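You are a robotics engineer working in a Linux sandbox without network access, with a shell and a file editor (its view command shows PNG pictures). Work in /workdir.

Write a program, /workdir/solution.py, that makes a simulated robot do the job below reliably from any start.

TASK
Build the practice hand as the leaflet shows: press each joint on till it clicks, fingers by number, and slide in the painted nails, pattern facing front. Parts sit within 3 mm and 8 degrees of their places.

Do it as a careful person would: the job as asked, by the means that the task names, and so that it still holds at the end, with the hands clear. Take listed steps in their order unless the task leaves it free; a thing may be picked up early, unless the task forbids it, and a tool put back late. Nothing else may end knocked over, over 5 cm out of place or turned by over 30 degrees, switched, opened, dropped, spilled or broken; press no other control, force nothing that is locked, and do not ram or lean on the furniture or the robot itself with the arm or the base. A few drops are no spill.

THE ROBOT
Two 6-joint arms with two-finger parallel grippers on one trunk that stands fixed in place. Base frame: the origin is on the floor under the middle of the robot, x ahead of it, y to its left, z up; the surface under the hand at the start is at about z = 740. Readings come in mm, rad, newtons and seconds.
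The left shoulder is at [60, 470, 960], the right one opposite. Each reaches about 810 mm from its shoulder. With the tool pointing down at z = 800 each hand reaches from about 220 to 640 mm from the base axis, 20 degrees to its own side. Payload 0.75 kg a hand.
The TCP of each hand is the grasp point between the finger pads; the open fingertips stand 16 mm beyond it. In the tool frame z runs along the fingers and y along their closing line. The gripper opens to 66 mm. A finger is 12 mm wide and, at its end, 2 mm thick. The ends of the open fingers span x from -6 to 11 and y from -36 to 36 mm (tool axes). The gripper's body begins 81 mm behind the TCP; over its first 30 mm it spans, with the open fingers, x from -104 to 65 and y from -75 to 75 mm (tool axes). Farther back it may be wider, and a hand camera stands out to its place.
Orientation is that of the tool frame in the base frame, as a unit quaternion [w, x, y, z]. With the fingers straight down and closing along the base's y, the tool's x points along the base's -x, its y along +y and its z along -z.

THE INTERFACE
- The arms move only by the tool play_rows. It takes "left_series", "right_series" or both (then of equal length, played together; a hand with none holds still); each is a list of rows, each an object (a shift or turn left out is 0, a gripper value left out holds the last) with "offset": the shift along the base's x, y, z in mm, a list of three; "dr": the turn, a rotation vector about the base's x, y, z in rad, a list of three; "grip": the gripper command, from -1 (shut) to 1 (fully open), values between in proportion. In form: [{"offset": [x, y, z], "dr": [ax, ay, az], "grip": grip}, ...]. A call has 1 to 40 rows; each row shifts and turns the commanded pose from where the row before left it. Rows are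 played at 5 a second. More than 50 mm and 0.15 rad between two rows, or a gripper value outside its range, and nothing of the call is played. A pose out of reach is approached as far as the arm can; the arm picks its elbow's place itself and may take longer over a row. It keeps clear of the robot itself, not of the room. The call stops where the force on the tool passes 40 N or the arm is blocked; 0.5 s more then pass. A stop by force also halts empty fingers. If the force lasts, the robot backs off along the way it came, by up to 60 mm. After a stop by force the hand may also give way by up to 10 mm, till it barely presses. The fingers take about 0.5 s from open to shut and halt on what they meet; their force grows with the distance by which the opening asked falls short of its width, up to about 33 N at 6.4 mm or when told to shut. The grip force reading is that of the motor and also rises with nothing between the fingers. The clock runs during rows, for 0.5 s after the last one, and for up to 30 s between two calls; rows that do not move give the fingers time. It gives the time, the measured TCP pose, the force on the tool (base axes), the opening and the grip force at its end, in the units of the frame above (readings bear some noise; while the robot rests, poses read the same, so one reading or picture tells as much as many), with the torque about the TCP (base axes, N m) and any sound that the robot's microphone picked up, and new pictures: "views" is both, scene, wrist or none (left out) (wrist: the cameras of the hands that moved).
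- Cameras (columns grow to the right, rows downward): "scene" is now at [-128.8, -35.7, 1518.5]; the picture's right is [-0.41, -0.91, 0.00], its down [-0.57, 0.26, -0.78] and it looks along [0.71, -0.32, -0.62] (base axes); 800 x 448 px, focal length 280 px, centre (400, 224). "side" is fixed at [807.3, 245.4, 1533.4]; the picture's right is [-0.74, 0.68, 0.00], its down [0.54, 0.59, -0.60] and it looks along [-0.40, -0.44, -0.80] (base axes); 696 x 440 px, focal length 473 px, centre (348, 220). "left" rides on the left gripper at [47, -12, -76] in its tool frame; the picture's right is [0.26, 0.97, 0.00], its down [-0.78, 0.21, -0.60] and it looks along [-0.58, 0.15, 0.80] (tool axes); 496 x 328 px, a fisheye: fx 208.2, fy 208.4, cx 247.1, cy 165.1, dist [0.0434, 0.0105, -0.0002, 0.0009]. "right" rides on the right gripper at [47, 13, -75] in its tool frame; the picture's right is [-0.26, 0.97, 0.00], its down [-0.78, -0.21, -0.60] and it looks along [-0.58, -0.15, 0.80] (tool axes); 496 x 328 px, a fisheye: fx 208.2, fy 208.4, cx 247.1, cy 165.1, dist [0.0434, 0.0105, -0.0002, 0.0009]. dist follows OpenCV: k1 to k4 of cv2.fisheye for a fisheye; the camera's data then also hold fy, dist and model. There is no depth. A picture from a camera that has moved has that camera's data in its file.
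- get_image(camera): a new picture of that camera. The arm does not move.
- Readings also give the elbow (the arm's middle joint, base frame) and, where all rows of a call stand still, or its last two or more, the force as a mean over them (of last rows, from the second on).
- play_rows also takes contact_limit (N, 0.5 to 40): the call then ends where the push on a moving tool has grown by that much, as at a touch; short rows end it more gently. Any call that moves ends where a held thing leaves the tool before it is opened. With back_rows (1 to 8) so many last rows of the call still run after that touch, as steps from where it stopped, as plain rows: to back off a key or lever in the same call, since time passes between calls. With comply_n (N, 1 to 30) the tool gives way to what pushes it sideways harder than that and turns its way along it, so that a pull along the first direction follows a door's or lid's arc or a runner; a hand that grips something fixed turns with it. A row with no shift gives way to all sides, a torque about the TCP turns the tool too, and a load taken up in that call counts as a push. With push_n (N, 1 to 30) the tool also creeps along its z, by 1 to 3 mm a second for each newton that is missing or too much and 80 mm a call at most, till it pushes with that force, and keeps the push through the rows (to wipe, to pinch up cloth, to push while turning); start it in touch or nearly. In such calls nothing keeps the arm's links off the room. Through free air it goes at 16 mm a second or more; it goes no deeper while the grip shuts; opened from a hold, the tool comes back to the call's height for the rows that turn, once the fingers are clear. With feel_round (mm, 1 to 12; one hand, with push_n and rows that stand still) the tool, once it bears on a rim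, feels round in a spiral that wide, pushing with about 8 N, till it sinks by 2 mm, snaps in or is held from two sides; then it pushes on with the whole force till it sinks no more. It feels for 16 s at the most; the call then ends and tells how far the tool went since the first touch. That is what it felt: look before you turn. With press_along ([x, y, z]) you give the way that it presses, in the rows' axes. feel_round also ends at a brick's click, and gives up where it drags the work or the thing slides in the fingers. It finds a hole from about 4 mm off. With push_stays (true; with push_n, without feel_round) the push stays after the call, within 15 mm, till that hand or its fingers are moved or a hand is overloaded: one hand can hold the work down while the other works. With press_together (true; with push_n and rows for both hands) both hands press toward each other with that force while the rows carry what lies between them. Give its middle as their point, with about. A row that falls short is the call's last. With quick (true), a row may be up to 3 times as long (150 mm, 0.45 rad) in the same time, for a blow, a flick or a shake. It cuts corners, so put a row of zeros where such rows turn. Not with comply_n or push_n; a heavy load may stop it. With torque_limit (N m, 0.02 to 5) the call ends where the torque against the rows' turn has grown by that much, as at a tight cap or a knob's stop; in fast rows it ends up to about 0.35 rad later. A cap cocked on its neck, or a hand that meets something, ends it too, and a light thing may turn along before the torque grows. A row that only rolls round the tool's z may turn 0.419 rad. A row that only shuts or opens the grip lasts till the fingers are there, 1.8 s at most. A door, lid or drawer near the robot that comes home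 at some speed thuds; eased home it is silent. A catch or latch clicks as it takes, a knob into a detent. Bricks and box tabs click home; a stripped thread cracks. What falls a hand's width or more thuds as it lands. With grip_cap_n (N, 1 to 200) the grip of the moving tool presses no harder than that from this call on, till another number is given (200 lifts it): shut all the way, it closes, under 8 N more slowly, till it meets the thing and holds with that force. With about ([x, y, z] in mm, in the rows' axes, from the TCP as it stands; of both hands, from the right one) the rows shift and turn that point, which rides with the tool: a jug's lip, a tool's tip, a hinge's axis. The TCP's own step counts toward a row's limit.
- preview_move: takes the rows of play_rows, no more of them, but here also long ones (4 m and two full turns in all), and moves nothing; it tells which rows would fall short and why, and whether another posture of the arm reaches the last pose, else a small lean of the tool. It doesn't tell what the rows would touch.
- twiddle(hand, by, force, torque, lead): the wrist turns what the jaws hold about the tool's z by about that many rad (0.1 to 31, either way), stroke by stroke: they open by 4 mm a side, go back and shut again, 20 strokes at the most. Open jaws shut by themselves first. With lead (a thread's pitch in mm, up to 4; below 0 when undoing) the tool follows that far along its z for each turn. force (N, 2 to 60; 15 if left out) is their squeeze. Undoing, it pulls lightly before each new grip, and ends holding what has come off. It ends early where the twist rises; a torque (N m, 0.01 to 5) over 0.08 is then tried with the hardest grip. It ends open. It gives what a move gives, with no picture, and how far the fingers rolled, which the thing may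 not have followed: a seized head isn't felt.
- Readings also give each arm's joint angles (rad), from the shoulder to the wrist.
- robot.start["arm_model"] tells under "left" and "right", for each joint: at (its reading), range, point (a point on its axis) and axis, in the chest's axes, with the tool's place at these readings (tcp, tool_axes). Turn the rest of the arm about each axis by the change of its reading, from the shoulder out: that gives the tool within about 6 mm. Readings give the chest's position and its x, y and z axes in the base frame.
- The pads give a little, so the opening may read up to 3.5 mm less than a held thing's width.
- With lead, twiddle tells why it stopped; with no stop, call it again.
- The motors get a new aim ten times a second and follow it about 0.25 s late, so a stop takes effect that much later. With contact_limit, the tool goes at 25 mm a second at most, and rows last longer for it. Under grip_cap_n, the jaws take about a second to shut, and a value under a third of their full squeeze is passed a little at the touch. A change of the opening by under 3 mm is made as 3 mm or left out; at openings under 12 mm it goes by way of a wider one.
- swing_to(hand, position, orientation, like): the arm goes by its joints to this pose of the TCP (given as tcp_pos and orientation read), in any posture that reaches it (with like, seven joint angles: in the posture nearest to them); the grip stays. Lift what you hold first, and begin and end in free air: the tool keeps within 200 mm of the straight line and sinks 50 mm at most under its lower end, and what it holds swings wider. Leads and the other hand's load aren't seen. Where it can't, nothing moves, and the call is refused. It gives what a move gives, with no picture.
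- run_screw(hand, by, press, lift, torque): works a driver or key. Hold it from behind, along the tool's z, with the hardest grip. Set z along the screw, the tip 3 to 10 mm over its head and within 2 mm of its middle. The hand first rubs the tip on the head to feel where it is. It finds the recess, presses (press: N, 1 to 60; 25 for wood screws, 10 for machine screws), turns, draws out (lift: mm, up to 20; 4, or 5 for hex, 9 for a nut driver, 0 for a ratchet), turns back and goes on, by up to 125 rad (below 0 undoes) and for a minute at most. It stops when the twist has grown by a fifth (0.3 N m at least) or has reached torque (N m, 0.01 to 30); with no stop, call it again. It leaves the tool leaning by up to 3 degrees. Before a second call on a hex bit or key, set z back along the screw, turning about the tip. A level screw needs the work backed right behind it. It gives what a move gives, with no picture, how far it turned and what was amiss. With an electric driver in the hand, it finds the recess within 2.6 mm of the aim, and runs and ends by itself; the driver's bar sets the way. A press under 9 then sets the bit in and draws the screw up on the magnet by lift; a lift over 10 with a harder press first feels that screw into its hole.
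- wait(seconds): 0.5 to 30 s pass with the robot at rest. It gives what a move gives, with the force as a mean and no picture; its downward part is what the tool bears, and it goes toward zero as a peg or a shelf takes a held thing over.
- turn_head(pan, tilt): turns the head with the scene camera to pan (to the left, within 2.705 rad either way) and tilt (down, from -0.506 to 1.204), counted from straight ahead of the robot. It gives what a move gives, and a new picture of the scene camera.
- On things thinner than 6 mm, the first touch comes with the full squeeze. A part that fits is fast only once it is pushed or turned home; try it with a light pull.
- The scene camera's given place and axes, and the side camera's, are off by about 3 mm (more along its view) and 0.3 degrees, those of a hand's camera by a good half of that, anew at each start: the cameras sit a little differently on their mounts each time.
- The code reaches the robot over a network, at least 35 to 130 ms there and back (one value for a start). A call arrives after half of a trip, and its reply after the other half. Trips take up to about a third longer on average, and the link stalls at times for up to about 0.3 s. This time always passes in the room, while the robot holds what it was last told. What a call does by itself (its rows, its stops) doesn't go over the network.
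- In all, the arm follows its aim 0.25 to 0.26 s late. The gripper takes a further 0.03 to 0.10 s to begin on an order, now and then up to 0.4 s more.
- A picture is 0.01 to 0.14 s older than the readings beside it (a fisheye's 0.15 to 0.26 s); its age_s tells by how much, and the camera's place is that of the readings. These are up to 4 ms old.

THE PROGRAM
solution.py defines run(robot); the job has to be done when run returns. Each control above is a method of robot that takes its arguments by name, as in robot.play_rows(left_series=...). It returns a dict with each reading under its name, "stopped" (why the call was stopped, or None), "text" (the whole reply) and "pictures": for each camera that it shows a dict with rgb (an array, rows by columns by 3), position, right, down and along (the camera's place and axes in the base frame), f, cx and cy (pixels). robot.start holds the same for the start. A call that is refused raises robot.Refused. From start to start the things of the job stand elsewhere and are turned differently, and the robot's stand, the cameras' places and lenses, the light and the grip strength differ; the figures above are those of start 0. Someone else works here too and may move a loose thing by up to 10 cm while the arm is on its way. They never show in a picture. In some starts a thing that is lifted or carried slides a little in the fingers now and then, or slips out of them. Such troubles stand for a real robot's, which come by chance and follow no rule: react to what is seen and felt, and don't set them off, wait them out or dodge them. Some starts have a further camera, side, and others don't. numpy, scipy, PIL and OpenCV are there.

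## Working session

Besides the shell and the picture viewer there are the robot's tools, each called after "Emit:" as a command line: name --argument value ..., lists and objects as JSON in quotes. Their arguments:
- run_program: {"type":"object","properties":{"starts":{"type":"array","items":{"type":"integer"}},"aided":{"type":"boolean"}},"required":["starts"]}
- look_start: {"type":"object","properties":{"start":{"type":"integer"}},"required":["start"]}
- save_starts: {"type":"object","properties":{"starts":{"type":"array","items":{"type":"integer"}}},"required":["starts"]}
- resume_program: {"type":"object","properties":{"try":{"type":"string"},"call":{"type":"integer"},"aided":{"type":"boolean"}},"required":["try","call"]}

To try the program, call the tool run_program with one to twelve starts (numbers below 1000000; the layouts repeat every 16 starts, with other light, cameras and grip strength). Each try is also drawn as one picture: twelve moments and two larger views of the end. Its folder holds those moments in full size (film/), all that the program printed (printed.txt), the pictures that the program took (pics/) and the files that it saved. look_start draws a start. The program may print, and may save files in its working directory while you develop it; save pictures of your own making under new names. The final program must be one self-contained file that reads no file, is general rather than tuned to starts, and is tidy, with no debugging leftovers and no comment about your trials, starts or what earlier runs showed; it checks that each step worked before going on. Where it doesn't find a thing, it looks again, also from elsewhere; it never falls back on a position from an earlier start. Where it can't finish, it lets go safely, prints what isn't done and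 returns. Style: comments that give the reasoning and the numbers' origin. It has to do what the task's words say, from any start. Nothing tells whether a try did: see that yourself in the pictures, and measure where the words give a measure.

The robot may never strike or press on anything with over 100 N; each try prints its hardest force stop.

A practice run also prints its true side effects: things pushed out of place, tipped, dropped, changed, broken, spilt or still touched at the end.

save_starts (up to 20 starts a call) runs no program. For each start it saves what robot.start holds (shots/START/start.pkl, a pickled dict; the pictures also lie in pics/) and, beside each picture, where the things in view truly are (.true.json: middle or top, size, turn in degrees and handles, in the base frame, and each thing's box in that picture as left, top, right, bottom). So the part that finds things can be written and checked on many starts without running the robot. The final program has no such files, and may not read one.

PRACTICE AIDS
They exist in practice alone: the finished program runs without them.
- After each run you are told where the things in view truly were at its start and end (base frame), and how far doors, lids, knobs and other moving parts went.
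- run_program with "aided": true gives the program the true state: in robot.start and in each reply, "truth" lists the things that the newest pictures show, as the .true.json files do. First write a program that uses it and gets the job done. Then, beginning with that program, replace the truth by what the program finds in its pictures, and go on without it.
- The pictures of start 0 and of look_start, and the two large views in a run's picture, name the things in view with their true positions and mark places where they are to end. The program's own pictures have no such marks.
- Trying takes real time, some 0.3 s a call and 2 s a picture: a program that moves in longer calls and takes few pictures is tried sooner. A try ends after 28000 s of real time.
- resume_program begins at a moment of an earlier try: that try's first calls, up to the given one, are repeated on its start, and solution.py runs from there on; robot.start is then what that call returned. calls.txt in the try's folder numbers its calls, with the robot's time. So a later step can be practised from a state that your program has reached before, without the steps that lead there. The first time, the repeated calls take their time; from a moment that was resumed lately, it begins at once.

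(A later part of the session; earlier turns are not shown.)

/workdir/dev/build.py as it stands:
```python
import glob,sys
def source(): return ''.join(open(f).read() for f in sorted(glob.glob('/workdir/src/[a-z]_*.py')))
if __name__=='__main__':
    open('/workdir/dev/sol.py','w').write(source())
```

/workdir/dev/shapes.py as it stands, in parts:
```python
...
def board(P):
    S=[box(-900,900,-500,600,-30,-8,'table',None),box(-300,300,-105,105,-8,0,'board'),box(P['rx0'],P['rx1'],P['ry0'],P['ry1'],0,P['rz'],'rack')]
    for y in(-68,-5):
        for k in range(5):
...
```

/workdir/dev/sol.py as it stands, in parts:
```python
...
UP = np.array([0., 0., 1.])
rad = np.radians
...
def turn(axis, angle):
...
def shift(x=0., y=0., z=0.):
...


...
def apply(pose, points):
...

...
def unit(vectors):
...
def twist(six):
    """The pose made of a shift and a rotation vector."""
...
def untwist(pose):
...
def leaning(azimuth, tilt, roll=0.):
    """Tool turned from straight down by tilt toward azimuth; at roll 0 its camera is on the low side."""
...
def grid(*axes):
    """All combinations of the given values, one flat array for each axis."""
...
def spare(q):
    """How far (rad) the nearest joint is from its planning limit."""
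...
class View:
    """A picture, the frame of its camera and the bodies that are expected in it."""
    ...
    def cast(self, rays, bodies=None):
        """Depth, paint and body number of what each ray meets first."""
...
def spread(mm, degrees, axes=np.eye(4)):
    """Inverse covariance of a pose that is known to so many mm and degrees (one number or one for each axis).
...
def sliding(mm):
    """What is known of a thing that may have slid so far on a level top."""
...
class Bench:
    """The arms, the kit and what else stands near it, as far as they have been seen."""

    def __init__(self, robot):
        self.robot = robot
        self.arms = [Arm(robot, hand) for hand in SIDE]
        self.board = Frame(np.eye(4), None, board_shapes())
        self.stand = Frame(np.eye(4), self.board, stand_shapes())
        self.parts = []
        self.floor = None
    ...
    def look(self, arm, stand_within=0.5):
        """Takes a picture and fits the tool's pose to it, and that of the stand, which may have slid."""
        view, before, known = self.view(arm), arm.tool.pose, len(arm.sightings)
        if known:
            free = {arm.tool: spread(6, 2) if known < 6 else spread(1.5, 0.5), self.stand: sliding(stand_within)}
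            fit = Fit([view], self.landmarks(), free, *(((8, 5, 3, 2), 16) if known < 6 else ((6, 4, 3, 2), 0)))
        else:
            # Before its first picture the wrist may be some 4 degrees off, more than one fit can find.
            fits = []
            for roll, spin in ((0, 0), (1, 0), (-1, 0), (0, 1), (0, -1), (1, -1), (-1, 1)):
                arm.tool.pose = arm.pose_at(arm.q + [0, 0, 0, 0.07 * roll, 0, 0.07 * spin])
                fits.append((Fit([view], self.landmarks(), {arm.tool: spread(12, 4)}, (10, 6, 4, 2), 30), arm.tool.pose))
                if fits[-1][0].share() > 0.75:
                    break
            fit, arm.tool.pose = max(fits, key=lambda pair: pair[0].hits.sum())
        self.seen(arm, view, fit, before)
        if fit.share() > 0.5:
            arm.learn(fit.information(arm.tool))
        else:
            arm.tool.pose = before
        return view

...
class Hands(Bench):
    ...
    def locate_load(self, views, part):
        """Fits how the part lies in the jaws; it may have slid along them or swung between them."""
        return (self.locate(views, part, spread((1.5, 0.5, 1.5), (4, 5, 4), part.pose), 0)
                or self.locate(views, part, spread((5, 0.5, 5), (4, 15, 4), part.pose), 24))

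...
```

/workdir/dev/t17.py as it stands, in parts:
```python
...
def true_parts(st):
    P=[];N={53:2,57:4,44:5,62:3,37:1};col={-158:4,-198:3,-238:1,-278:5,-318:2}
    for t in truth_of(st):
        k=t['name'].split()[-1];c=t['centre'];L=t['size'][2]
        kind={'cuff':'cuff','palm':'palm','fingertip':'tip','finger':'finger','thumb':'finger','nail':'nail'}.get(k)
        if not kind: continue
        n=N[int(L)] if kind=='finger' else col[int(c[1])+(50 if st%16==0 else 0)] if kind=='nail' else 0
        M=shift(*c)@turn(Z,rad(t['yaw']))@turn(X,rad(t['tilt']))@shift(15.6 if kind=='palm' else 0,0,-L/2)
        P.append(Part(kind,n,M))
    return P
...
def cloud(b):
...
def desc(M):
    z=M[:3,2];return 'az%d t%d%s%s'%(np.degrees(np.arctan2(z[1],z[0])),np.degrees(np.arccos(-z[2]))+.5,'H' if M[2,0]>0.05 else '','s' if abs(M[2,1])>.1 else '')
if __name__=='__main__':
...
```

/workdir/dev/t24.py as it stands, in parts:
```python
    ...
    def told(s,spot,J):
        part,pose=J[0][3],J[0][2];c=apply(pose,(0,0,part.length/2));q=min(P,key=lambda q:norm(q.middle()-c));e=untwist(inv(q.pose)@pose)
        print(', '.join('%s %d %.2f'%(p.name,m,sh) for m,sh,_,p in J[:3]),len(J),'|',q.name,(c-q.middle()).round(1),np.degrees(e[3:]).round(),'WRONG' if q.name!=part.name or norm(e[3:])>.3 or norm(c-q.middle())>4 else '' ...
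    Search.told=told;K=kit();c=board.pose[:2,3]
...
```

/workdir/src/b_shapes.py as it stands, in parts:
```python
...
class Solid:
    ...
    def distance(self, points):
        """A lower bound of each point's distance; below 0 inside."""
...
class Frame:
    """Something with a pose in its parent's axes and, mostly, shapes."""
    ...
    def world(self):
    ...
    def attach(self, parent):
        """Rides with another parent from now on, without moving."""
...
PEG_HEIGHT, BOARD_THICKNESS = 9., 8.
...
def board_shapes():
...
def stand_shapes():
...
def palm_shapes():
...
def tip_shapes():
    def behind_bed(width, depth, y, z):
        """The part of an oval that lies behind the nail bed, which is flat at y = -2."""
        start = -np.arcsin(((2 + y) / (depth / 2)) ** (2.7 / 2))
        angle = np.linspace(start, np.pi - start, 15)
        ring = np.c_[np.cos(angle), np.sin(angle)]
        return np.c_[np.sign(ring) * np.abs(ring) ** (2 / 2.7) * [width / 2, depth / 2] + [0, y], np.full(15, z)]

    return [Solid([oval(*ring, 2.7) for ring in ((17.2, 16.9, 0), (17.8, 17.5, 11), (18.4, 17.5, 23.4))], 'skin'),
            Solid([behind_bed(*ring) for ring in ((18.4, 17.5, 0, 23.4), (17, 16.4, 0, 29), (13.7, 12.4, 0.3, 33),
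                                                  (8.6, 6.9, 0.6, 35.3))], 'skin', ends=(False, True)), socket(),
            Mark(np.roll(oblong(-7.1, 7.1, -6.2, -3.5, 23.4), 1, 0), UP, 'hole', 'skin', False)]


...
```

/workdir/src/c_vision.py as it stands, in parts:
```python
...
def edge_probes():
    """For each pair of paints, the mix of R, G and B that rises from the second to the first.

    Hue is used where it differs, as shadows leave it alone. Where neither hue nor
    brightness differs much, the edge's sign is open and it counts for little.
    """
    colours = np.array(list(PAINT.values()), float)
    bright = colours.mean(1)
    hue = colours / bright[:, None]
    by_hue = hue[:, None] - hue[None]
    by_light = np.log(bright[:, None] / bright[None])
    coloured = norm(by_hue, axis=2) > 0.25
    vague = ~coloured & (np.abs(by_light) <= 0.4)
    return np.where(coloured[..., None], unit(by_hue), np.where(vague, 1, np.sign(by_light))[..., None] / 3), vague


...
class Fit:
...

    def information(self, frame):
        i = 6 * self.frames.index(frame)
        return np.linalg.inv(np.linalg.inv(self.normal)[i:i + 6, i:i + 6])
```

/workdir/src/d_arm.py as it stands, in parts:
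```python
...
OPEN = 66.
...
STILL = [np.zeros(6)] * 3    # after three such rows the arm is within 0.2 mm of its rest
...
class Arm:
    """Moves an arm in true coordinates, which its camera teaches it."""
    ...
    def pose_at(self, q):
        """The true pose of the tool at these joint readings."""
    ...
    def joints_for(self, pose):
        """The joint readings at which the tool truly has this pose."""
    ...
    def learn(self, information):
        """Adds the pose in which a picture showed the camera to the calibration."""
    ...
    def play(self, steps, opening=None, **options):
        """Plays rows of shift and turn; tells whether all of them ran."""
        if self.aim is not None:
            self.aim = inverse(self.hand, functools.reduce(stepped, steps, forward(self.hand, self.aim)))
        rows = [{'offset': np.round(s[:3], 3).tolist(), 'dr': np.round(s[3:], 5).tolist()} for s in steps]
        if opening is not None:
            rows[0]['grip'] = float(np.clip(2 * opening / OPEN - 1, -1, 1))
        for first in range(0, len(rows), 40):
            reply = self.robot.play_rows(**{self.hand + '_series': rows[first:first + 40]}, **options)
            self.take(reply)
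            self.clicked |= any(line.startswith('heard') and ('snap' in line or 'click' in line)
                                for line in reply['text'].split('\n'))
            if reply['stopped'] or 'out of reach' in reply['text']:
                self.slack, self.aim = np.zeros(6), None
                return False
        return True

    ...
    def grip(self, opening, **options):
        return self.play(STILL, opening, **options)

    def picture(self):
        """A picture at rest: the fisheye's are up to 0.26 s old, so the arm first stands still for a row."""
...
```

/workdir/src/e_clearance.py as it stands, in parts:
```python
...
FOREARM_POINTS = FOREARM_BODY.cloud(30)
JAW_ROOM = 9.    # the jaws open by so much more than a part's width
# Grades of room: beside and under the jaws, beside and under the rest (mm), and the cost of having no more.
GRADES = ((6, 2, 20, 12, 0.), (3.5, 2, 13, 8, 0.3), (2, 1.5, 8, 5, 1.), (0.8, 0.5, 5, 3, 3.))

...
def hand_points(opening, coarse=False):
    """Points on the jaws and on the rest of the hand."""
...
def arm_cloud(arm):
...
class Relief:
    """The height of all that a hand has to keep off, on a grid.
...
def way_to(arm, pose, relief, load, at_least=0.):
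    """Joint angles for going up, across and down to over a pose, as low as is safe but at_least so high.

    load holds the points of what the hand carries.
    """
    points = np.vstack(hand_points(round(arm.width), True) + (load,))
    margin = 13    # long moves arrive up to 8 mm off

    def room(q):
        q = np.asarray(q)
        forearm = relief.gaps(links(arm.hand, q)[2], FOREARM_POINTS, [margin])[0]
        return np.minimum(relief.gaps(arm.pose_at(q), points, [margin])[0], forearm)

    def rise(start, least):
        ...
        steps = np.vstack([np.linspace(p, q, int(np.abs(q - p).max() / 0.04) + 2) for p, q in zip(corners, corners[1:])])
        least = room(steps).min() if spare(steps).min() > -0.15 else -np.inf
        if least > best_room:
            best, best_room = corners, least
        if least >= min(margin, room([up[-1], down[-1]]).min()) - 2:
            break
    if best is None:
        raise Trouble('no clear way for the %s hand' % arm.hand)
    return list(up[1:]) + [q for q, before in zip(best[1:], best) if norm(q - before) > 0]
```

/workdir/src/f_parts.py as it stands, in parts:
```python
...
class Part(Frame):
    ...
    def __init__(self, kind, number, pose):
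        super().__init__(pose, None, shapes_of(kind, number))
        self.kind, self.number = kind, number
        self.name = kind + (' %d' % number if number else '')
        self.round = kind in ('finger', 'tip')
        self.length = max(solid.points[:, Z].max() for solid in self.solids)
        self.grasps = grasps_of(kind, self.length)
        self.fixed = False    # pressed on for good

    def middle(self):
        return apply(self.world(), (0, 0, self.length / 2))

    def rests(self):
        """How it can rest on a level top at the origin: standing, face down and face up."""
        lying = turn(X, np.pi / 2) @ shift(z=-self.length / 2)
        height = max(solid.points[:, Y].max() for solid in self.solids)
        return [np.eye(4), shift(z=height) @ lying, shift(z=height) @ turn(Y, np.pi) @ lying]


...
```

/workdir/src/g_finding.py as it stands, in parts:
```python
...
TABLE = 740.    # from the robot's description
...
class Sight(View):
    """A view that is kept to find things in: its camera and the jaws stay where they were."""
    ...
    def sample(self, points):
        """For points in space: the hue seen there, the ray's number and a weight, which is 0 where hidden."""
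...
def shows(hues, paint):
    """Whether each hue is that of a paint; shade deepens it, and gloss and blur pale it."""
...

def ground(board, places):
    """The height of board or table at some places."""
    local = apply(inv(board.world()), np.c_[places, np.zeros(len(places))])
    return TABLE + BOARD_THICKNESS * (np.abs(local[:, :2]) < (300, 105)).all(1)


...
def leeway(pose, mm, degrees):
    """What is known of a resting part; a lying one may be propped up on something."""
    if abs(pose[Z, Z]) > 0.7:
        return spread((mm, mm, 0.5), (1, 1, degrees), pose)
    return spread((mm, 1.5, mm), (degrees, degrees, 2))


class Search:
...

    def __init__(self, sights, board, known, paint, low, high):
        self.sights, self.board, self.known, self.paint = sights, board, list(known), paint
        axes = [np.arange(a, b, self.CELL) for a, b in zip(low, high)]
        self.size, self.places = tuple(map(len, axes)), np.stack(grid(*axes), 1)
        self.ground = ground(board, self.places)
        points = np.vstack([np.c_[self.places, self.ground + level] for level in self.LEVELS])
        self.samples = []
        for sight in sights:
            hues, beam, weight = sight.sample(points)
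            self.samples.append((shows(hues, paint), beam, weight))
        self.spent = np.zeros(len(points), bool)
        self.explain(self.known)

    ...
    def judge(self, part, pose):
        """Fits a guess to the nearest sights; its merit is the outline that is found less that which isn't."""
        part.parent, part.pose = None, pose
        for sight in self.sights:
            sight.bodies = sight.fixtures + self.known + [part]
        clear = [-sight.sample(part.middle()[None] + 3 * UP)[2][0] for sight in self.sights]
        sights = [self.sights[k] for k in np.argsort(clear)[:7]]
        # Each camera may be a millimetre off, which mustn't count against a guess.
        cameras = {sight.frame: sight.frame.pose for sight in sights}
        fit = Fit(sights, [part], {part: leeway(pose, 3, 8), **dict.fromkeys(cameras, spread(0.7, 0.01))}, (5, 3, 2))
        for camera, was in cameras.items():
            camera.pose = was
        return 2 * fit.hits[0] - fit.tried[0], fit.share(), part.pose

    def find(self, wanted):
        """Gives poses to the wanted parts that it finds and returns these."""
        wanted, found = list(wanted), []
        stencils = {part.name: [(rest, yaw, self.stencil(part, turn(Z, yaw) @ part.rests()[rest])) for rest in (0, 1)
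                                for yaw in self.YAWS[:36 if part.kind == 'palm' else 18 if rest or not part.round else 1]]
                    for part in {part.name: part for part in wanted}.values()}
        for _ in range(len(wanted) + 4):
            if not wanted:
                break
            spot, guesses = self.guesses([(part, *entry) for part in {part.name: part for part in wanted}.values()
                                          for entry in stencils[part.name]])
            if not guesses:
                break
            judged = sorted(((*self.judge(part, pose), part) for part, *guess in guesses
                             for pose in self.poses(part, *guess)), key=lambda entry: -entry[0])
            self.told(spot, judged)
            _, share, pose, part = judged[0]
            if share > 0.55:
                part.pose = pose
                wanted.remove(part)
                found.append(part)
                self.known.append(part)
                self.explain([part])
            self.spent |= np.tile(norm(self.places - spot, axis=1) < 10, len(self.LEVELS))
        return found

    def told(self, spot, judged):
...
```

View /workdir/v/a.png

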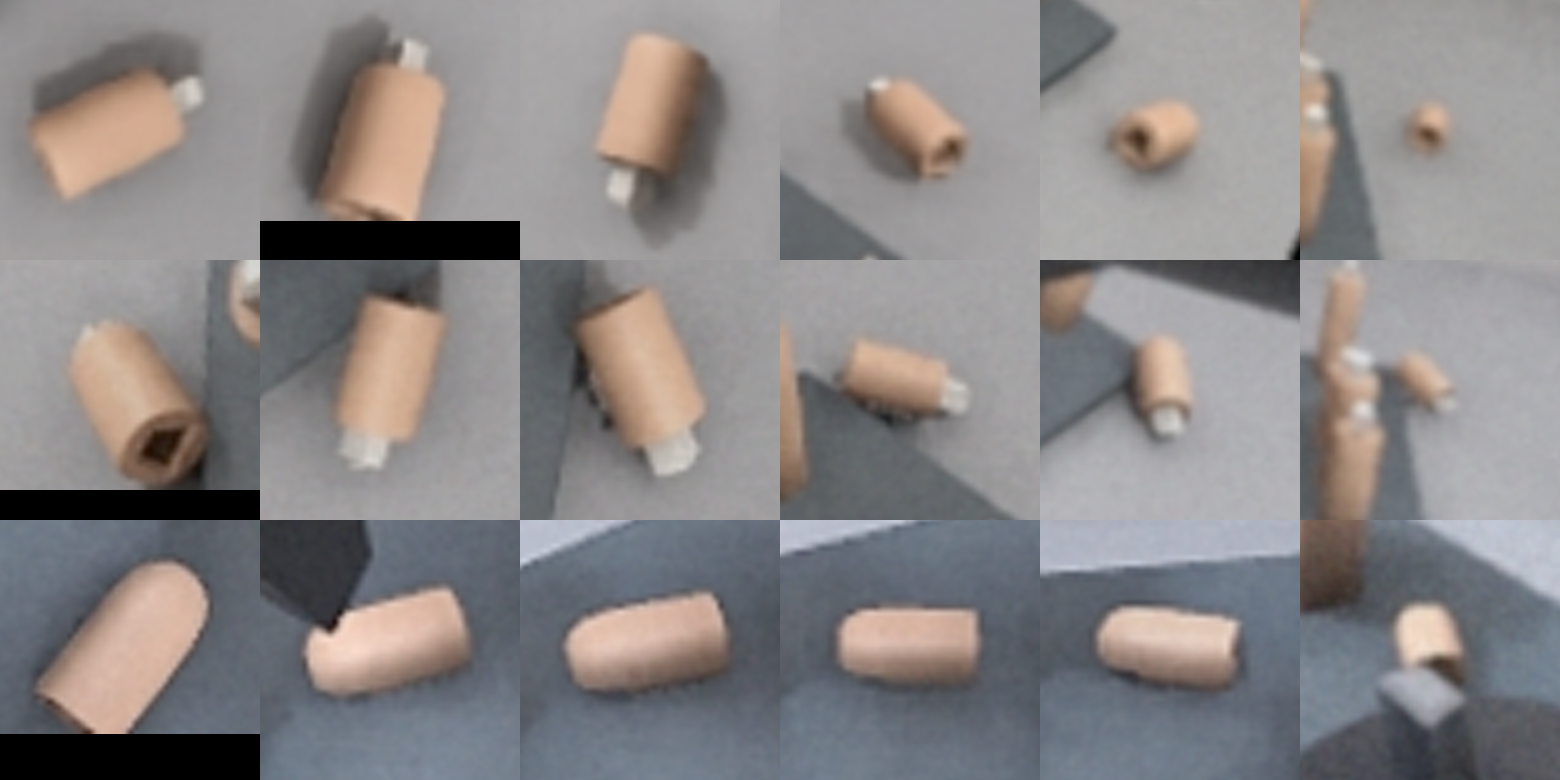

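```bash
cd /workdir; python - <<'EOF'
def edit(p,*pairs):
    s=open(p).read()
    for a,b in zip(pairs[::2],pairs[1::2]):
        assert a in s,a
        s=s.replace(a,b)
    open(p,'w').write(s)
open('/workdir/dev/ed.py','w').write('''def edit(p,*pairs):
    p='/workdir/'+p;s=open(p).read()
    for a,b in zip(pairs[::2],pairs[1::2]):
        assert a in s,a
        s=s.replace(a,b)
    open(p,'w').write(s)
''')
edit('src/c_vision.py',"np.abs(by_light) <= 0.4","np.abs(by_light) <= 0.3",
"""    def information(self, frame):""","""    def merit(self):
        \"\"\"For comparing guesses: the outline that is found less that which isn't.\"\"\"
        return 2 * self.hits.sum() - self.tried.sum()

    def information(self, frame):""")
edit('src/b_shapes.py',"23.4), 1, 0), UP,","23.4), 1, 0), (0, -0.6, 0.8),")
edit('src/f_parts.py',"lying = turn(X, np.pi / 2) @ shift(z=-self.length / 2)","lying = turn(X, np.pi / 2) @ shift(z=-self.trunk / 2)",
"        self.grasps = grasps_of","        self.trunk = self.length - PEG_HEIGHT * (kind in ('finger', 'palm'))\n        self.grasps = grasps_of",
"(0, 0, self.length / 2))","(0, 0, self.trunk / 2))")
edit('src/g_finding.py',"return 2 * fit.hits[0] - fit.tried[0], fit.share(), part.pose","return fit.merit(), fit.share(), part.pose",
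"""            self.told(spot, judged)
            _, share, pose, part = judged[0]
""","""            merit, share, pose, part = judged[0]
            if part.round and abs(pose[Z, Z]) < 0.7:    # it may lie rolled to one side, though it seldom does
                judged += [(*self.judge(part, pose @ turn(Z, roll)), part) for roll in rad([-135, -90, -45, 45, 90, 135])]
                _, share, pose, part = max(judged, key=lambda entry: entry[0] + 15 * abs(entry[2][Z, Y]))
            self.told(spot, sorted(judged, key=lambda entry: -entry[0] - 15 * abs(entry[2][Z, Y])))
""","(degrees, degrees, 2))","(degrees, degrees, degrees))")
edit('dev/t24.py',"c=apply(pose,(0,0,part.length/2))","c=apply(pose,(0,0,part.trunk/2))","'%s %d %.2f'%(p.name,m,sh) for m,sh,_,p in J[:3]","'%s %d %.2f r%d'%(p.name,m,sh,np.degrees(np.arctan2(M[2,0],M[2,1]))) for m,sh,M,p in J[:3]")
EOF
python dev/build.py;python dev/t24.py 036_start2 036_start6 036_start7 | grep -v '^[0-9.]*s$' | grep -v 'cuff\|palm\|^finger [2345]'
```

```text
== 2 (4, 3, 1, 5, 2) 0.9
tip 198 0.98 r1, tip 191 0.92 r-28, tip 177 0.93 r35 18 | tip [-0.8  0.  -0.3] [-1. -0.  1.] 
tip 174 0.90 r0, tip 145 0.84 r-43, tip 153 0.84 r-80 18 | tip [0.5 0.1 0. ] [ 1. -1. -0.] 
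tip 212 0.95 r0, tip 198 0.90 r41, tip 170 0.78 r-179 18 | tip [-0.8 -0.7 -0.2] [ 0.  0. -0.] 
tip 239 0.91 r1, tip 212 0.85 r-176, tip 187 0.81 r40 22 | tip [ 0.  -0.1  0.7] [3. 1. 2.] 
tip 200 0.99 r2, tip 175 0.91 r41, tip 167 0.90 r-27 18 | tip [-0.5 -0.5 -0.1] [-2.  0.  3.] 
finger 1 148 0.83 r1, finger 1 121 0.75 r39, finger 1 106 0.74 r-37 10 | finger 1 [-0.2 -0.5  0.7] [ 2. -0.  1.] 
16 19.2s
== 6 (4, 3, 1, 5, 2) 0.8
tip 195 0.91 r-1, tip 161 0.81 r-91, tip 146 0.79 r48 18 | tip [-0.3  0.  -0.9] [ 1. -0. -2.] 
tip 245 0.91 r-2, tip 243 0.91 r175, tip 224 0.88 r-36 22 | tip [ 0.1  0.6 -0.3] [ 2. -0. -3.] 
tip 123 0.86 r2, tip 117 0.81 r34, tip 109 0.80 r-39 22 | tip [-0.4  0.6  0.1] [-1.  0.  3.] 
tip 125 0.89 r-2, tip 114 0.87 r-35, tip 113 0.86 r37 18 | tip [ 0.5 -0.6  0.8] [ 1.  1. -3.] 
tip 128 0.94 r0, tip 118 0.92 r-77, tip 108 0.94 r-44 27 | finger 3 [ 11.8 -46.1 -24.1] [   5. -121. -128.] WRONG
finger 1 120 0.80 r0, finger 1 102 0.73 r39, finger 1 102 0.75 r-40 10 | finger 1 [-0.3  0.1  0.6] [ 1. -0.  0.] 
16 19.7s
== 7 (4, 3, 1, 5, 2) 0.7
tip 223 0.90 r-1, tip 200 0.85 r34, tip 178 0.83 r-179 18 | tip [ 0.7 -0.7 -0.1] [ 3. -0. -2.] 
tip 199 0.98 r0, tip 188 0.95 r52, tip 187 0.93 r70 18 | tip [-0.6 -0.3  0. ] [-0. -1.  1.] 
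tip 170 0.85 r0, tip 162 0.84 r-48, tip 148 0.80 r-78 18 | tip [0.4 0.1 0.3] [ 1. -1. -1.] 
tip 161 0.93 r3, tip 136 0.90 r48, tip 117 0.80 r-30 18 | tip [-1.4  0.6  0.6] [-1. -1.  3.] 
tip 212 0.88 r0, tip 191 0.81 r178, tip 187 0.83 r26 18 | tip [-0.5  0.3 -0.8] [ 2. -2.  1.] 
finger 1 126 0.82 r-37, finger 1 101 0.79 r88, finger 1 86 0.75 r45 10 | finger 1 [-1.2 -0.5 -0.1] [  2.  -8. -35.] WRONG
16 18.2s
```

```bash
cd /workdir; cp -r src dev/src_v1; cat > src/f_parts.py <<'EOF'


# ---------------------------------------------------------------- parts and their grasps

PAD_MIDDLE = 3.5    # of the pointed pads, along the tool's x
JAW_ROOM = 9.       # the jaws open by so much more than a part's width
# pose: of the tool in the part's axes; pressing: the cost of pressing the part on so;
# makeshift: above 0, the cost of a grasp in which a lying part may turn, good only for moving it.
GRASP = np.dtype([('pose', float, (4, 4)), ('width', float), ('opening', float), ('pressing', float), ('makeshift', float)])
TILTS = (0, 15, 30, 37, 45, 52, 60, 75, 90, 105, 120, 135)
AROUND = np.arange(0, 360, 15)


def grasp_family(width, azimuths, tilts, heights, depths, x=0., pressing=0.):
    """Grasps across a part's axis; depth is how far along the jaws the axis lies.

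    Pressing wants the camera on the low side, where it sees the joint, and a deep, low, steep grip.
    """
    azimuth, tilt, roll, height, depth = grid(azimuths, tilts, (0, 180), heights, depths)
    grasps = np.zeros(len(tilt), GRASP)
    grasps['pose'] = shift(x, 0, height) @ leaning(azimuth, tilt, roll) @ shift(-PAD_MIDDLE, 0, -depth)
    cost = pressing + ((tilt - 25) / 40) ** 2 + roll * tilt / 3000 + (depth - min(depths)) / 8 + (height - min(heights)) / 40
    grasps['pressing'] = np.where(tilt <= 80, cost, np.inf)
    grasps['width'], grasps['opening'] = width, min(width + JAW_ROOM, OPEN)
    return grasps


def makeshift_grasps(part):
    """Grasps from above with the very ends of the jaws, to get a lying finger or tip out of a tight place."""
    across = grid((0, -15, 15, -30, 30, -45, 45), np.linspace(7, part.trunk - 7, 4), (0,))
    by_ends = grid((-70, 70, 90), (part.length / 2,), (-4, 0, 4))
    askew, along, aside = np.hstack([across, by_ends])
    k, flip, pitch, lean, room = grid(np.arange(len(askew)), (0, 180), np.arange(-60, 61, 10), (0, -12, 12), (JAW_ROOM, 5))
    askew, along, aside = rad(askew[k]), along[k], aside[k]
    pose = part.world()
    heading = np.arctan2(pose[Y, Z], pose[X, Z])
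    tools = (shift(*(pose[:3, 3] + np.outer(along, pose[:3, Z])).T) @ turn(Z, heading + askew + rad(flip))
             @ turn(X, rad(lean)) @ shift(x=aside) @ leaning(0, pitch) @ shift(-PAD_MIDDLE, 0, -13))
    sine, cosine = np.abs(np.sin(askew)), np.cos(askew) + 1e-3
    grasps = np.zeros(len(k), GRASP)
    grasps['pose'], grasps['pressing'] = inv(pose) @ tools, np.inf
    grasps['width'] = np.round(np.minimum((18 + 10 * sine) / cosine, part.length * sine + 18 * cosine))
    grasps['opening'] = grasps['width'] + room
    grasps['makeshift'] = (0.1 + sine + np.abs(aside) / 8 + (JAW_ROOM - room) / 4 + np.abs(lean) / 40
                           + np.abs(along - part.trunk / 2) / 40 + (pitch / 100) ** 2)
    return grasps[grasps['opening'] <= OPEN]


def shapes_of(kind, number):
    if kind in ('finger', 'nail'):
        return {'finger': finger_shapes, 'nail': nail_shapes}[kind](number)
    return {'cuff': cuff_shapes, 'palm': palm_shapes, 'tip': tip_shapes}[kind]()


@functools.lru_cache(None)
def grasps_of(kind, length):
    if kind == 'cuff':
        families = [grasp_family(41.3, (0, 180), TILTS, (13,), (8,)),
                    grasp_family(57.1, (90, 270), TILTS, (13,), (8,), pressing=0.7)]
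    elif kind == 'palm':
        families = [grasp_family(27.5, (0, 180), TILTS[:7], (68,), (4,), x, pressing=abs(x) / 10) for x in (-25, 0, 25)]
        families.append(grasp_family(56.2, (90, 270), TILTS[4:], (11,), (8,), pressing=np.inf))
    elif kind == 'nail':
        families = [grasp_family(2, (0, 180), TILTS[:8] + (68,), (32,), (10,)),
                    grasp_family(11, (90, 270), TILTS[:9] + (68,), (32,), (10,), pressing=1.5)]
    else:
        families = [grasp_family(18.3, AROUND, TILTS, (14, 20) if length < 40 else (14, 22, length - 18), (5, 11))]
    grasps = np.concatenate(families)
    if kind == 'palm':    # the only part that is large enough to reach the hand or its camera
        hand = np.vstack([hand_points(OPEN)[1], (47, 0, -70)])
        solids = Frame(None, None, palm_shapes()).solids
        room = [min(solid.distance(apply(pose, hand)).min() for solid in solids) for pose in grasps['pose']]
        grasps = grasps[np.array(room) > 10]
    return grasps


class Part(Frame):
    """A part of the kit, wherever it is."""

    def __init__(self, kind, number=0):
        super().__init__(np.eye(4), None, shapes_of(kind, number))
        self.kind, self.number = kind, number
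        self.name = kind + (' %d' % number if number else '')
        self.paint = {'cuff': 'green', 'nail': COLOUR.get(number)}.get(kind, 'skin')
        self.round = kind in ('finger', 'tip')
        self.length = max(solid.points[:, Z].max() for solid in self.solids)
        self.trunk = self.length - PEG_HEIGHT * (kind in ('finger', 'palm'))
        self.grasps = grasps_of(kind, self.length)
        self.grasp = None     # the one it is held by
        self.shunned = []     # poses of the tool, in its axes, that have failed
        self.fixed = False    # on its seat for good

    def middle(self):
        return apply(self.world(), (0, 0, self.trunk / 2))

    def lying(self):
        return abs(self.world()[Z, Z]) < 0.7

    def rests(self):
        """How it can rest on a level top at the origin: standing, face down and face up."""
        lying = turn(X, np.pi / 2) @ shift(z=-self.trunk / 2)
        height = max(solid.points[:, Y].max() for solid in self.solids)
        return [np.eye(4), shift(z=height) @ lying, shift(z=height) @ turn(Y, np.pi) @ lying]

    def lookalikes(self):
        """Turns about its middle after which it looks much the same."""
        middle = shift(z=self.trunk / 2)
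        turns = [turn(Z, np.pi)]
        if self.round:
            turns += [turn(X, np.pi), turn(Y, np.pi)] + list(turn(Z, rad([-135, -90, -45, 45, 90, 135])))
        return [middle @ some @ inv(middle) for some in turns]


# ---------------------------------------------------------------- choosing grasps

REGRASP = 2.5    # the cost of putting a part down and taking it anew


def holding_cost(arm, places, grasps, relief, coarse=False):
    """For each pose of a part and each grasp, the cost of taking or leaving it there: by joints and room."""
    upward = np.einsum('pi,gij->pgj', places[:, Z, :3], grasps['pose'][:, :3, :3])    # in the tool's axes
    unfit = (np.abs(places[:, Z, Z, None]) > 0.7) & (grasps['makeshift'] > 0)
    # Slanting jaws would tip a standing part, and past 17 degrees the lower one can't get under a lying one.
    place, grasp = np.nonzero((np.abs(upward[..., Y]) < 0.3) & (upward[..., Z] < -0.15) & ~unfit)
    costs = np.full(upward.shape[:2], np.inf)
    if len(place):
        tools = places[place] @ grasps['pose'][grasp]
        left = spare(arm.joints_for(tools))
        if not coarse:
            left = np.minimum(left, spare(arm.joints_for(shift(z=45) @ tools)) + 0.05)
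        for opening in np.unique(grasps['opening']):
            these = (left > 0) & (grasps['opening'][grasp] == opening)
            costs[place[these], grasp[these]] = (1.5 * np.clip(1 - left[these] / 0.25, 0, 1) ** 2
                                                 + relief.cost(tools[these], opening, coarse))
    return costs + 8 * upward[..., Y] ** 2


def pressing_cost(arm, seat, grasps, relief):
    """The same for pressing a part on; near a straight wrist the force readings go wild."""
    costs = grasps['pressing'].copy()
    some = np.isfinite(costs)
    if some.any():
        costs[some] += (holding_cost(arm, seat[None], grasps[some], relief)[0]
                        + 4 * np.clip(0.6 - arm.joints_for(seat @ grasps['pose'][some])[:, 4], 0, 1))
    return costs


def taking_cost(arms, part, grasps, relief):
    """For each arm and grasp, the cost of taking a part where it is."""
    costs = np.array([holding_cost(arm, part.world()[None], grasps, relief)[0] for arm in arms]) + grasps['makeshift']
    for pose in part.shunned:
        off = untwist(inv(pose) @ grasps['pose'])
        costs += 1.5 * ((norm(off[:, :3], axis=1) < 20) & (norm(off[:, 3:], axis=1) < 0.35))
    return costs


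def tightness(arms, part, relief):
    """The cost of the easiest way to get hold of a part."""
    cost = taking_cost(arms, part, part.grasps, relief).min()
    if cost > 1 and part.round and part.lying():
        cost = min(cost, taking_cost(arms, part, makeshift_grasps(part), relief).min())
    return cost


class Plan:
    """The cheapest way to bring a part to its seat, by way of the given resting poses if need be.

    Unless it is due, the part is only brought as far as the first of these.
    """

    def __init__(self, arms, part, seat, rests, relief, due=True):
        self.arms, self.part, self.seat, self.rests, self.relief, self.due = arms, part, seat, rests, relief, due
        self.pressing = np.array([pressing_cost(arm, seat, part.grasps, relief) for arm in arms])

    @functools.cached_property
    def by_rests(self):
        """The cost from each resting pose on, and from each grasp by way of one; with up to three regrasps."""
        resting = np.array([holding_cost(arm, self.rests, self.part.grasps, self.relief, True) for arm in self.arms])
        onward = np.inf
        for _ in range(3):
            values = REGRASP + (resting + np.minimum(self.pressing, onward)[:, None]).min((0, 2))
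            onward = (resting + values[:, None]).min(1)
        return values, onward

    def first_grasp(self):
        """Cost, arm and grasp for taking the part where it is."""
        grasps = self.part.grasps
        taking = taking_cost(self.arms, self.part, grasps, self.relief)
        total = taking + (self.pressing if self.due else np.inf)
        if total.min() > REGRASP + 0.5:
            total = np.minimum(total, taking + self.by_rests[1])
        if total.min() > 2 * REGRASP + 1 and self.part.round and self.part.lying():
            makeshift = makeshift_grasps(self.part)
            taking = taking_cost(self.arms, self.part, makeshift, self.relief)
            grasps, total = np.r_[grasps, makeshift], np.c_[total, taking + 2 * REGRASP + 1]
        arm, grasp = np.unravel_index(total.argmin(), total.shape)
        return total.min(), self.arms[arm], grasps[grasp:grasp + 1].copy()

    def destination(self, arm, grasp):
        """Where to bring the part as it lies in the jaws: the seat, a resting pose or nowhere."""
        direct = pressing_cost(arm, self.seat, grasp, self.relief)[0] if self.due else np.inf
        if direct <= REGRASP + self.pressing.min() + 1 < np.inf:
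            return self.seat
        rests, values = self.rests, self.by_rests[0]
        if grasp['makeshift'][0]:    # it goes down as it was taken, only turned about the vertical
            taken = self.part.world()
            lying = rests[:, Z, Y] * np.sign(taken[Z, Y]) > 0.7
            rests, values = rests[lying], values[lying]
            rests = rests @ twist(np.r_[0, 0, 0, Rotation.align_vectors(taken[Z, :3], rests[0, Z, :3])[0].inv().as_rotvec()])
        total = holding_cost(arm, rests, grasp, self.relief)[:, 0] + np.minimum(values, 50)
        if np.isfinite(min(direct, total.min())):
            return self.seat if direct <= total.min() else rests[total.argmin()]
EOF
python - <<'EOF'
import sys;sys.path.insert(0,'/workdir/dev')
from ed import edit
edit('src/e_clearance.py',"JAW_ROOM = 9.    # the jaws open by so much more than a part's width\n","",
"(0.8, 0.5, 5, 3, 3.))","(0.8, 0.5, 5, 3, 3.), (0, 0, 3, 2, 6.))",
'''    """Joint angles for going up, across and down to over a pose, as low as is safe but at_least so high.

    load holds the points of what the hand carries.
    """
    points = np.vstack(hand_points(round(arm.width), True) + (load,))''','''    """Joint angles for going up, and for going across and down to over a pose, as low as is safe but at_least so high.

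    load holds the points of what the hand carries; an empty hand opens once it is up.
    """
    points = np.vstack(hand_points(round(arm.width) if len(load) else OPEN, True) + (load,))''',
"return list(up[1:]) + [q for","return list(up[1:]), [q for")
edit('src/d_arm.py','''        if opening is not None:
            rows[0]['grip'] = float(np.clip(2 * opening / OPEN - 1, -1, 1))
''','''        if opening is not None:    # the jaws get 0.4 s before the arm moves
            rows = [{'grip': float(np.clip(2 * opening / OPEN - 1, -1, 1))}, {'offset': [0, 0, 0]}] + rows
''',"return self.play(STILL, opening, **options)","return self.play(STILL[:2], opening, **options)")
edit('src/g_finding.py','''def ground(board, places):
    """The height of board or table at some places."""
    local = apply(inv(board.world()), np.c_[places, np.zeros(len(places))])
    return TABLE + BOARD_THICKNESS * (np.abs(local[:, :2]) < (300, 105)).all(1)
''','''def ground(board, places):
    """The height of board or table at some places."""
    local = apply(inv(board.world()), np.c_[places, np.zeros(len(places))])
    return TABLE + BOARD_THICKNESS * (np.abs(local[:, :2]) < (300, 105)).all(1)
''',"def __init__(self, sights, board, known, paint, low, high):","def __init__(self, sights, board, stand, known, paint):",
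"axes = [np.arange(a, b, self.CELL) for a, b in zip(low, high)]","axes = np.arange(230, 800, self.CELL), np.arange(-520, 420, self.CELL)    # the table within reach",
"        self.ground = ground(board, self.places)\n","        self.ground = ground(board, self.places) + 17 * (norm(self.places - stand.world()[:2, 3], axis=1) < 55)\n",
"for roll in rad([-135, -90, -45, 45, 90, 135])]","for roll in rad([-135, -90, -45, 45, 90, 135])]")
edit('dev/t17.py',"P.append(Part(kind,n,M))","P.append(Part(kind,n));P[-1].pose=M")
EOF
cat > src/h_bench.py <<'EOF'


# ---------------------------------------------------------------- what is on the bench

def note(*things):    # DEV
    print(' ', *[t if isinstance(t, str) else np.round(np.array(t) * ([1, 1, 1, 57.3, 57.3, 57.3] if np.size(t) == 6 else 1), 1) for t in things])    # DEV


def describe(M):    # DEV
    z = M[:3, 2]    # DEV
    return 'az%d t%d%s%s' % (np.degrees(np.arctan2(z[1], z[0])), np.degrees(np.arccos(np.clip(-z[2], -1, 1))) + .5, 'H' if M[2, 0] > 0.05 else '', 's' if abs(M[2, 1]) > .1 else '')    # DEV


FOUND = 0.55    # a thing is where it is thought to be if this share of its outline lies on edges


class Bench:
    """The arms, the kit and what else stands near it, as far as they have been seen."""

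    def __init__(self, robot):
        self.robot = robot
        self.arms = [Arm(robot, hand) for hand in SIDE]
        self.board = Frame(np.eye(4), None, board_shapes())
        self.stand = Frame(np.eye(4), self.board, stand_shapes())
        self.parts = []
        self.missing = [Part('cuff'), Part('palm')] + [part for n in COLOUR for part in (
            Part('finger', n), Part('tip'), Part('nail', n))]
        self.clutter = TABLE + 110    # till it has been seen, the table is taken to be as high as the palm
        self.board_found = False
        self.lay_floor()

    def lay_floor(self):
        """The heights of everything but the kit."""
        places = Relief.places()
        floor = np.maximum(ground(self.board, places), np.ravel(self.clutter))
        floor[places[:, X] < 175] = 893          # the robot's own platform
        floor[np.abs(places[:, Y]) > 590] = 1500    # the hands stay within the robot's width
        if self.board_found:
            # The leaflet leans back somewhere behind the board; there is room there only about the parts that were found.
            aside, behind, _ = apply(inv(self.board.pose), np.c_[places, floor]).T
            foot = 150.
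            for x, y, _ in (apply(inv(self.board.pose), part.middle()) for part in self.parts):
                foot = np.maximum(foot, y + 24 - 0.15 * np.abs(aside - x))
            floor = np.maximum(floor, TABLE + 2.5 * (behind - foot))
        self.floor = floor.reshape(Relief.SIZE)

    def held(self, arm):
        return next((part for part in self.parts if part.parent is arm.tool), None)

    def loose(self):
        return [part for part in self.parts if part.parent is None]

    def assembly(self):
        """The stand and what is fast on it; cuff and nails have too much play to tell its pose."""
        return [self.stand] + [part for part in self.parts if part.fixed and part.kind not in ('cuff', 'nail')]

    def landmarks(self):
        return [self.board] + self.assembly()

    def other(self, arm):
        return self.arms[arm is self.arms[0]]

    def lose(self, part):
        part.attach(None)
        part.fixed = False
        self.parts.remove(part)
        self.missing.append(part)

    def relief(self, without=(), arm=None):
        """All there is but for some parts, and one of the arms if it is given."""
        bodies = [body for body in [self.board, self.stand] + self.parts if body not in without and self.board_found]
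        return Relief(self.floor, [apply(body.world(), body.cloud(1.2)) for body in bodies]
                      + ([arm_cloud(arm)] if arm else []))

    def view(self, arm):
        return View(arm.picture(), arm.camera, [self.board, self.stand] + self.parts + arm.jaws + self.other(arm).jaws)

    def sight(self, view):
        return Sight(view, [self.board, self.stand], [jaw for arm in self.arms for jaw in arm.jaws])

    def fit_tool(self, arm, view, stand_within):
        known = len(arm.sightings)
        if known:
            free = {arm.tool: spread(6, 2) if known < 6 else spread(1.5, 0.5), self.stand: sliding(stand_within)}
            return Fit([view], self.landmarks(), free, *(((8, 5, 3, 2), 16) if known < 6 else ((6, 4, 3, 2), 0)))
        # Before its first picture the wrist may be some 4 degrees off, more than one fit can find.
        fits = []
        for roll, spin in ((0, 0), (1, 0), (-1, 0), (0, 1), (0, -1), (1, -1), (-1, 1)):
            arm.tool.pose = arm.pose_at(arm.q + [0, 0, 0, 0.07 * roll, 0, 0.07 * spin])
            fits.append((Fit([view], self.landmarks(), {arm.tool: spread(12, 4)}, (10, 6, 4, 2), 30), arm.tool.pose))
            if fits[-1][0].share() > 0.8:
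                break
        fit, arm.tool.pose = max(fits, key=lambda pair: pair[0].hits.sum())
        return fit

    def follow_stand(self, view):
        """Looks for a stand that has slid farther than a fit reaches; tells if it was found."""
        before, found = self.stand.pose, []
        for x, y in sorted(zip(*grid(*[np.arange(-100, 101, 25)] * 2)), key=lambda offset: norm(offset)):
            self.stand.pose = before @ shift(x, y)
            fit = Fit([view], self.assembly(), {self.stand: sliding(15)}, (8, 5, 3, 2), 20)
            if fit.share() > FOUND and fit.hits.sum() > 40:
                found.append((fit.merit(), self.stand.pose))
                if fit.share() > 0.7:
                    break
        self.stand.pose = max(found, key=lambda pair: pair[0])[1] if found else before
        return bool(found)

    def look(self, arm, stand_within=0.5):
        """Takes a picture and fits the tool's pose to it, and that of the stand, which may have slid."""
        view, tool, stand = self.view(arm), arm.tool.pose, self.stand.pose
        fit = self.fit_tool(arm, view, stand_within)
        if len(arm.sightings) >= 6 and fit.hits[1:].sum() < 0.4 * fit.tried[1:].sum() - 15:
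            arm.tool.pose, self.stand.pose = tool, stand
            note('stand?', fit.hits, fit.tried)    # DEV
            fit = self.fit_tool(arm, view, 3 if self.follow_stand(view) else stand_within)
        self.seen(arm, view, fit, tool)    # DEV
        if fit.share() > 0.5:
            arm.learn(fit.information(arm.tool))
        else:
            arm.tool.pose = tool
        return view

    def locate(self, views, part, prior, search=0, guesses=()):
        """Fits a part to views, also from other guesses of its pose; it stays as it was unless it is found."""
        before, fits = part.pose, []
        for pose in [before, *guesses]:
            part.pose = pose
            fit = Fit(views, [part], {part: prior(pose)}, (6, 4, 3, 2), search)
            # Another guess has to be clearly better.
            fits.append((fit.merit() + (0 if fits else 8 + 0.15 * fit.tried.sum()), fit, part.pose))
        _, fit, pose = max(fits, key=lambda entry: entry[0])
        found = fit.share() >= FOUND
        part.pose = pose    # DEV
        self.located(views, part, fits, fit, before)    # DEV
        part.pose = pose if found else before
        return found

    def locate_resting(self, views, part):
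        guesses = [part.pose @ some for some in part.lookalikes()] if part.round else ()
        return self.locate(views, part, lambda pose: leeway(pose, 2, 5), 12, guesses)

    def locate_load(self, views, part, doubt=False):
        """Fits how the part lies in the jaws; it may have slid along them or swung between them."""
        guesses = [part.pose @ some for some in part.lookalikes()] if doubt and part.round else ()
        if self.locate(views, part, lambda pose: spread((1.5, 0.5, 1.5), (4, 5, 4), pose), 0, guesses):
            return True
        pads = shift(PAD_MIDDLE, 0, 8)
        guesses = [pads @ turn(Y, swing) @ inv(pads) @ part.pose for swing in rad([-45, -30, -15, 15, 30, 45])]
        return self.locate(views, part, lambda pose: spread((5, 0.5, 5), (4, 10, 4), pose), 24, guesses)

    def check_loose(self, view):
        """Gives up the loose parts whose colour is missing where they should be in plain view."""
        sight = self.sight(view)
        for part in self.loose():
            if part.kind != 'nail':
                points = apply(part.world(), part.solids[0].cloud(8) * 0.6 + 0.4 * part.solids[0].middle)
                hues, _, weight = sight.sample(points)
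                owner = view.cast(unit(apply(inv(view.frame.world()), points)))[2]
                plain = (weight > 0.6) & (owner == view.bodies.index(part))
                if plain.mean() > 0.6 and shows(hues[plain], part.paint).mean() < 0.15:
                    note('gone', part.name, part.middle())    # DEV
                    self.lose(part)

    def seen(self, *a): pass    # DEV
    def located(self, *a): pass    # DEV
EOF
```

```text
(no output)
```

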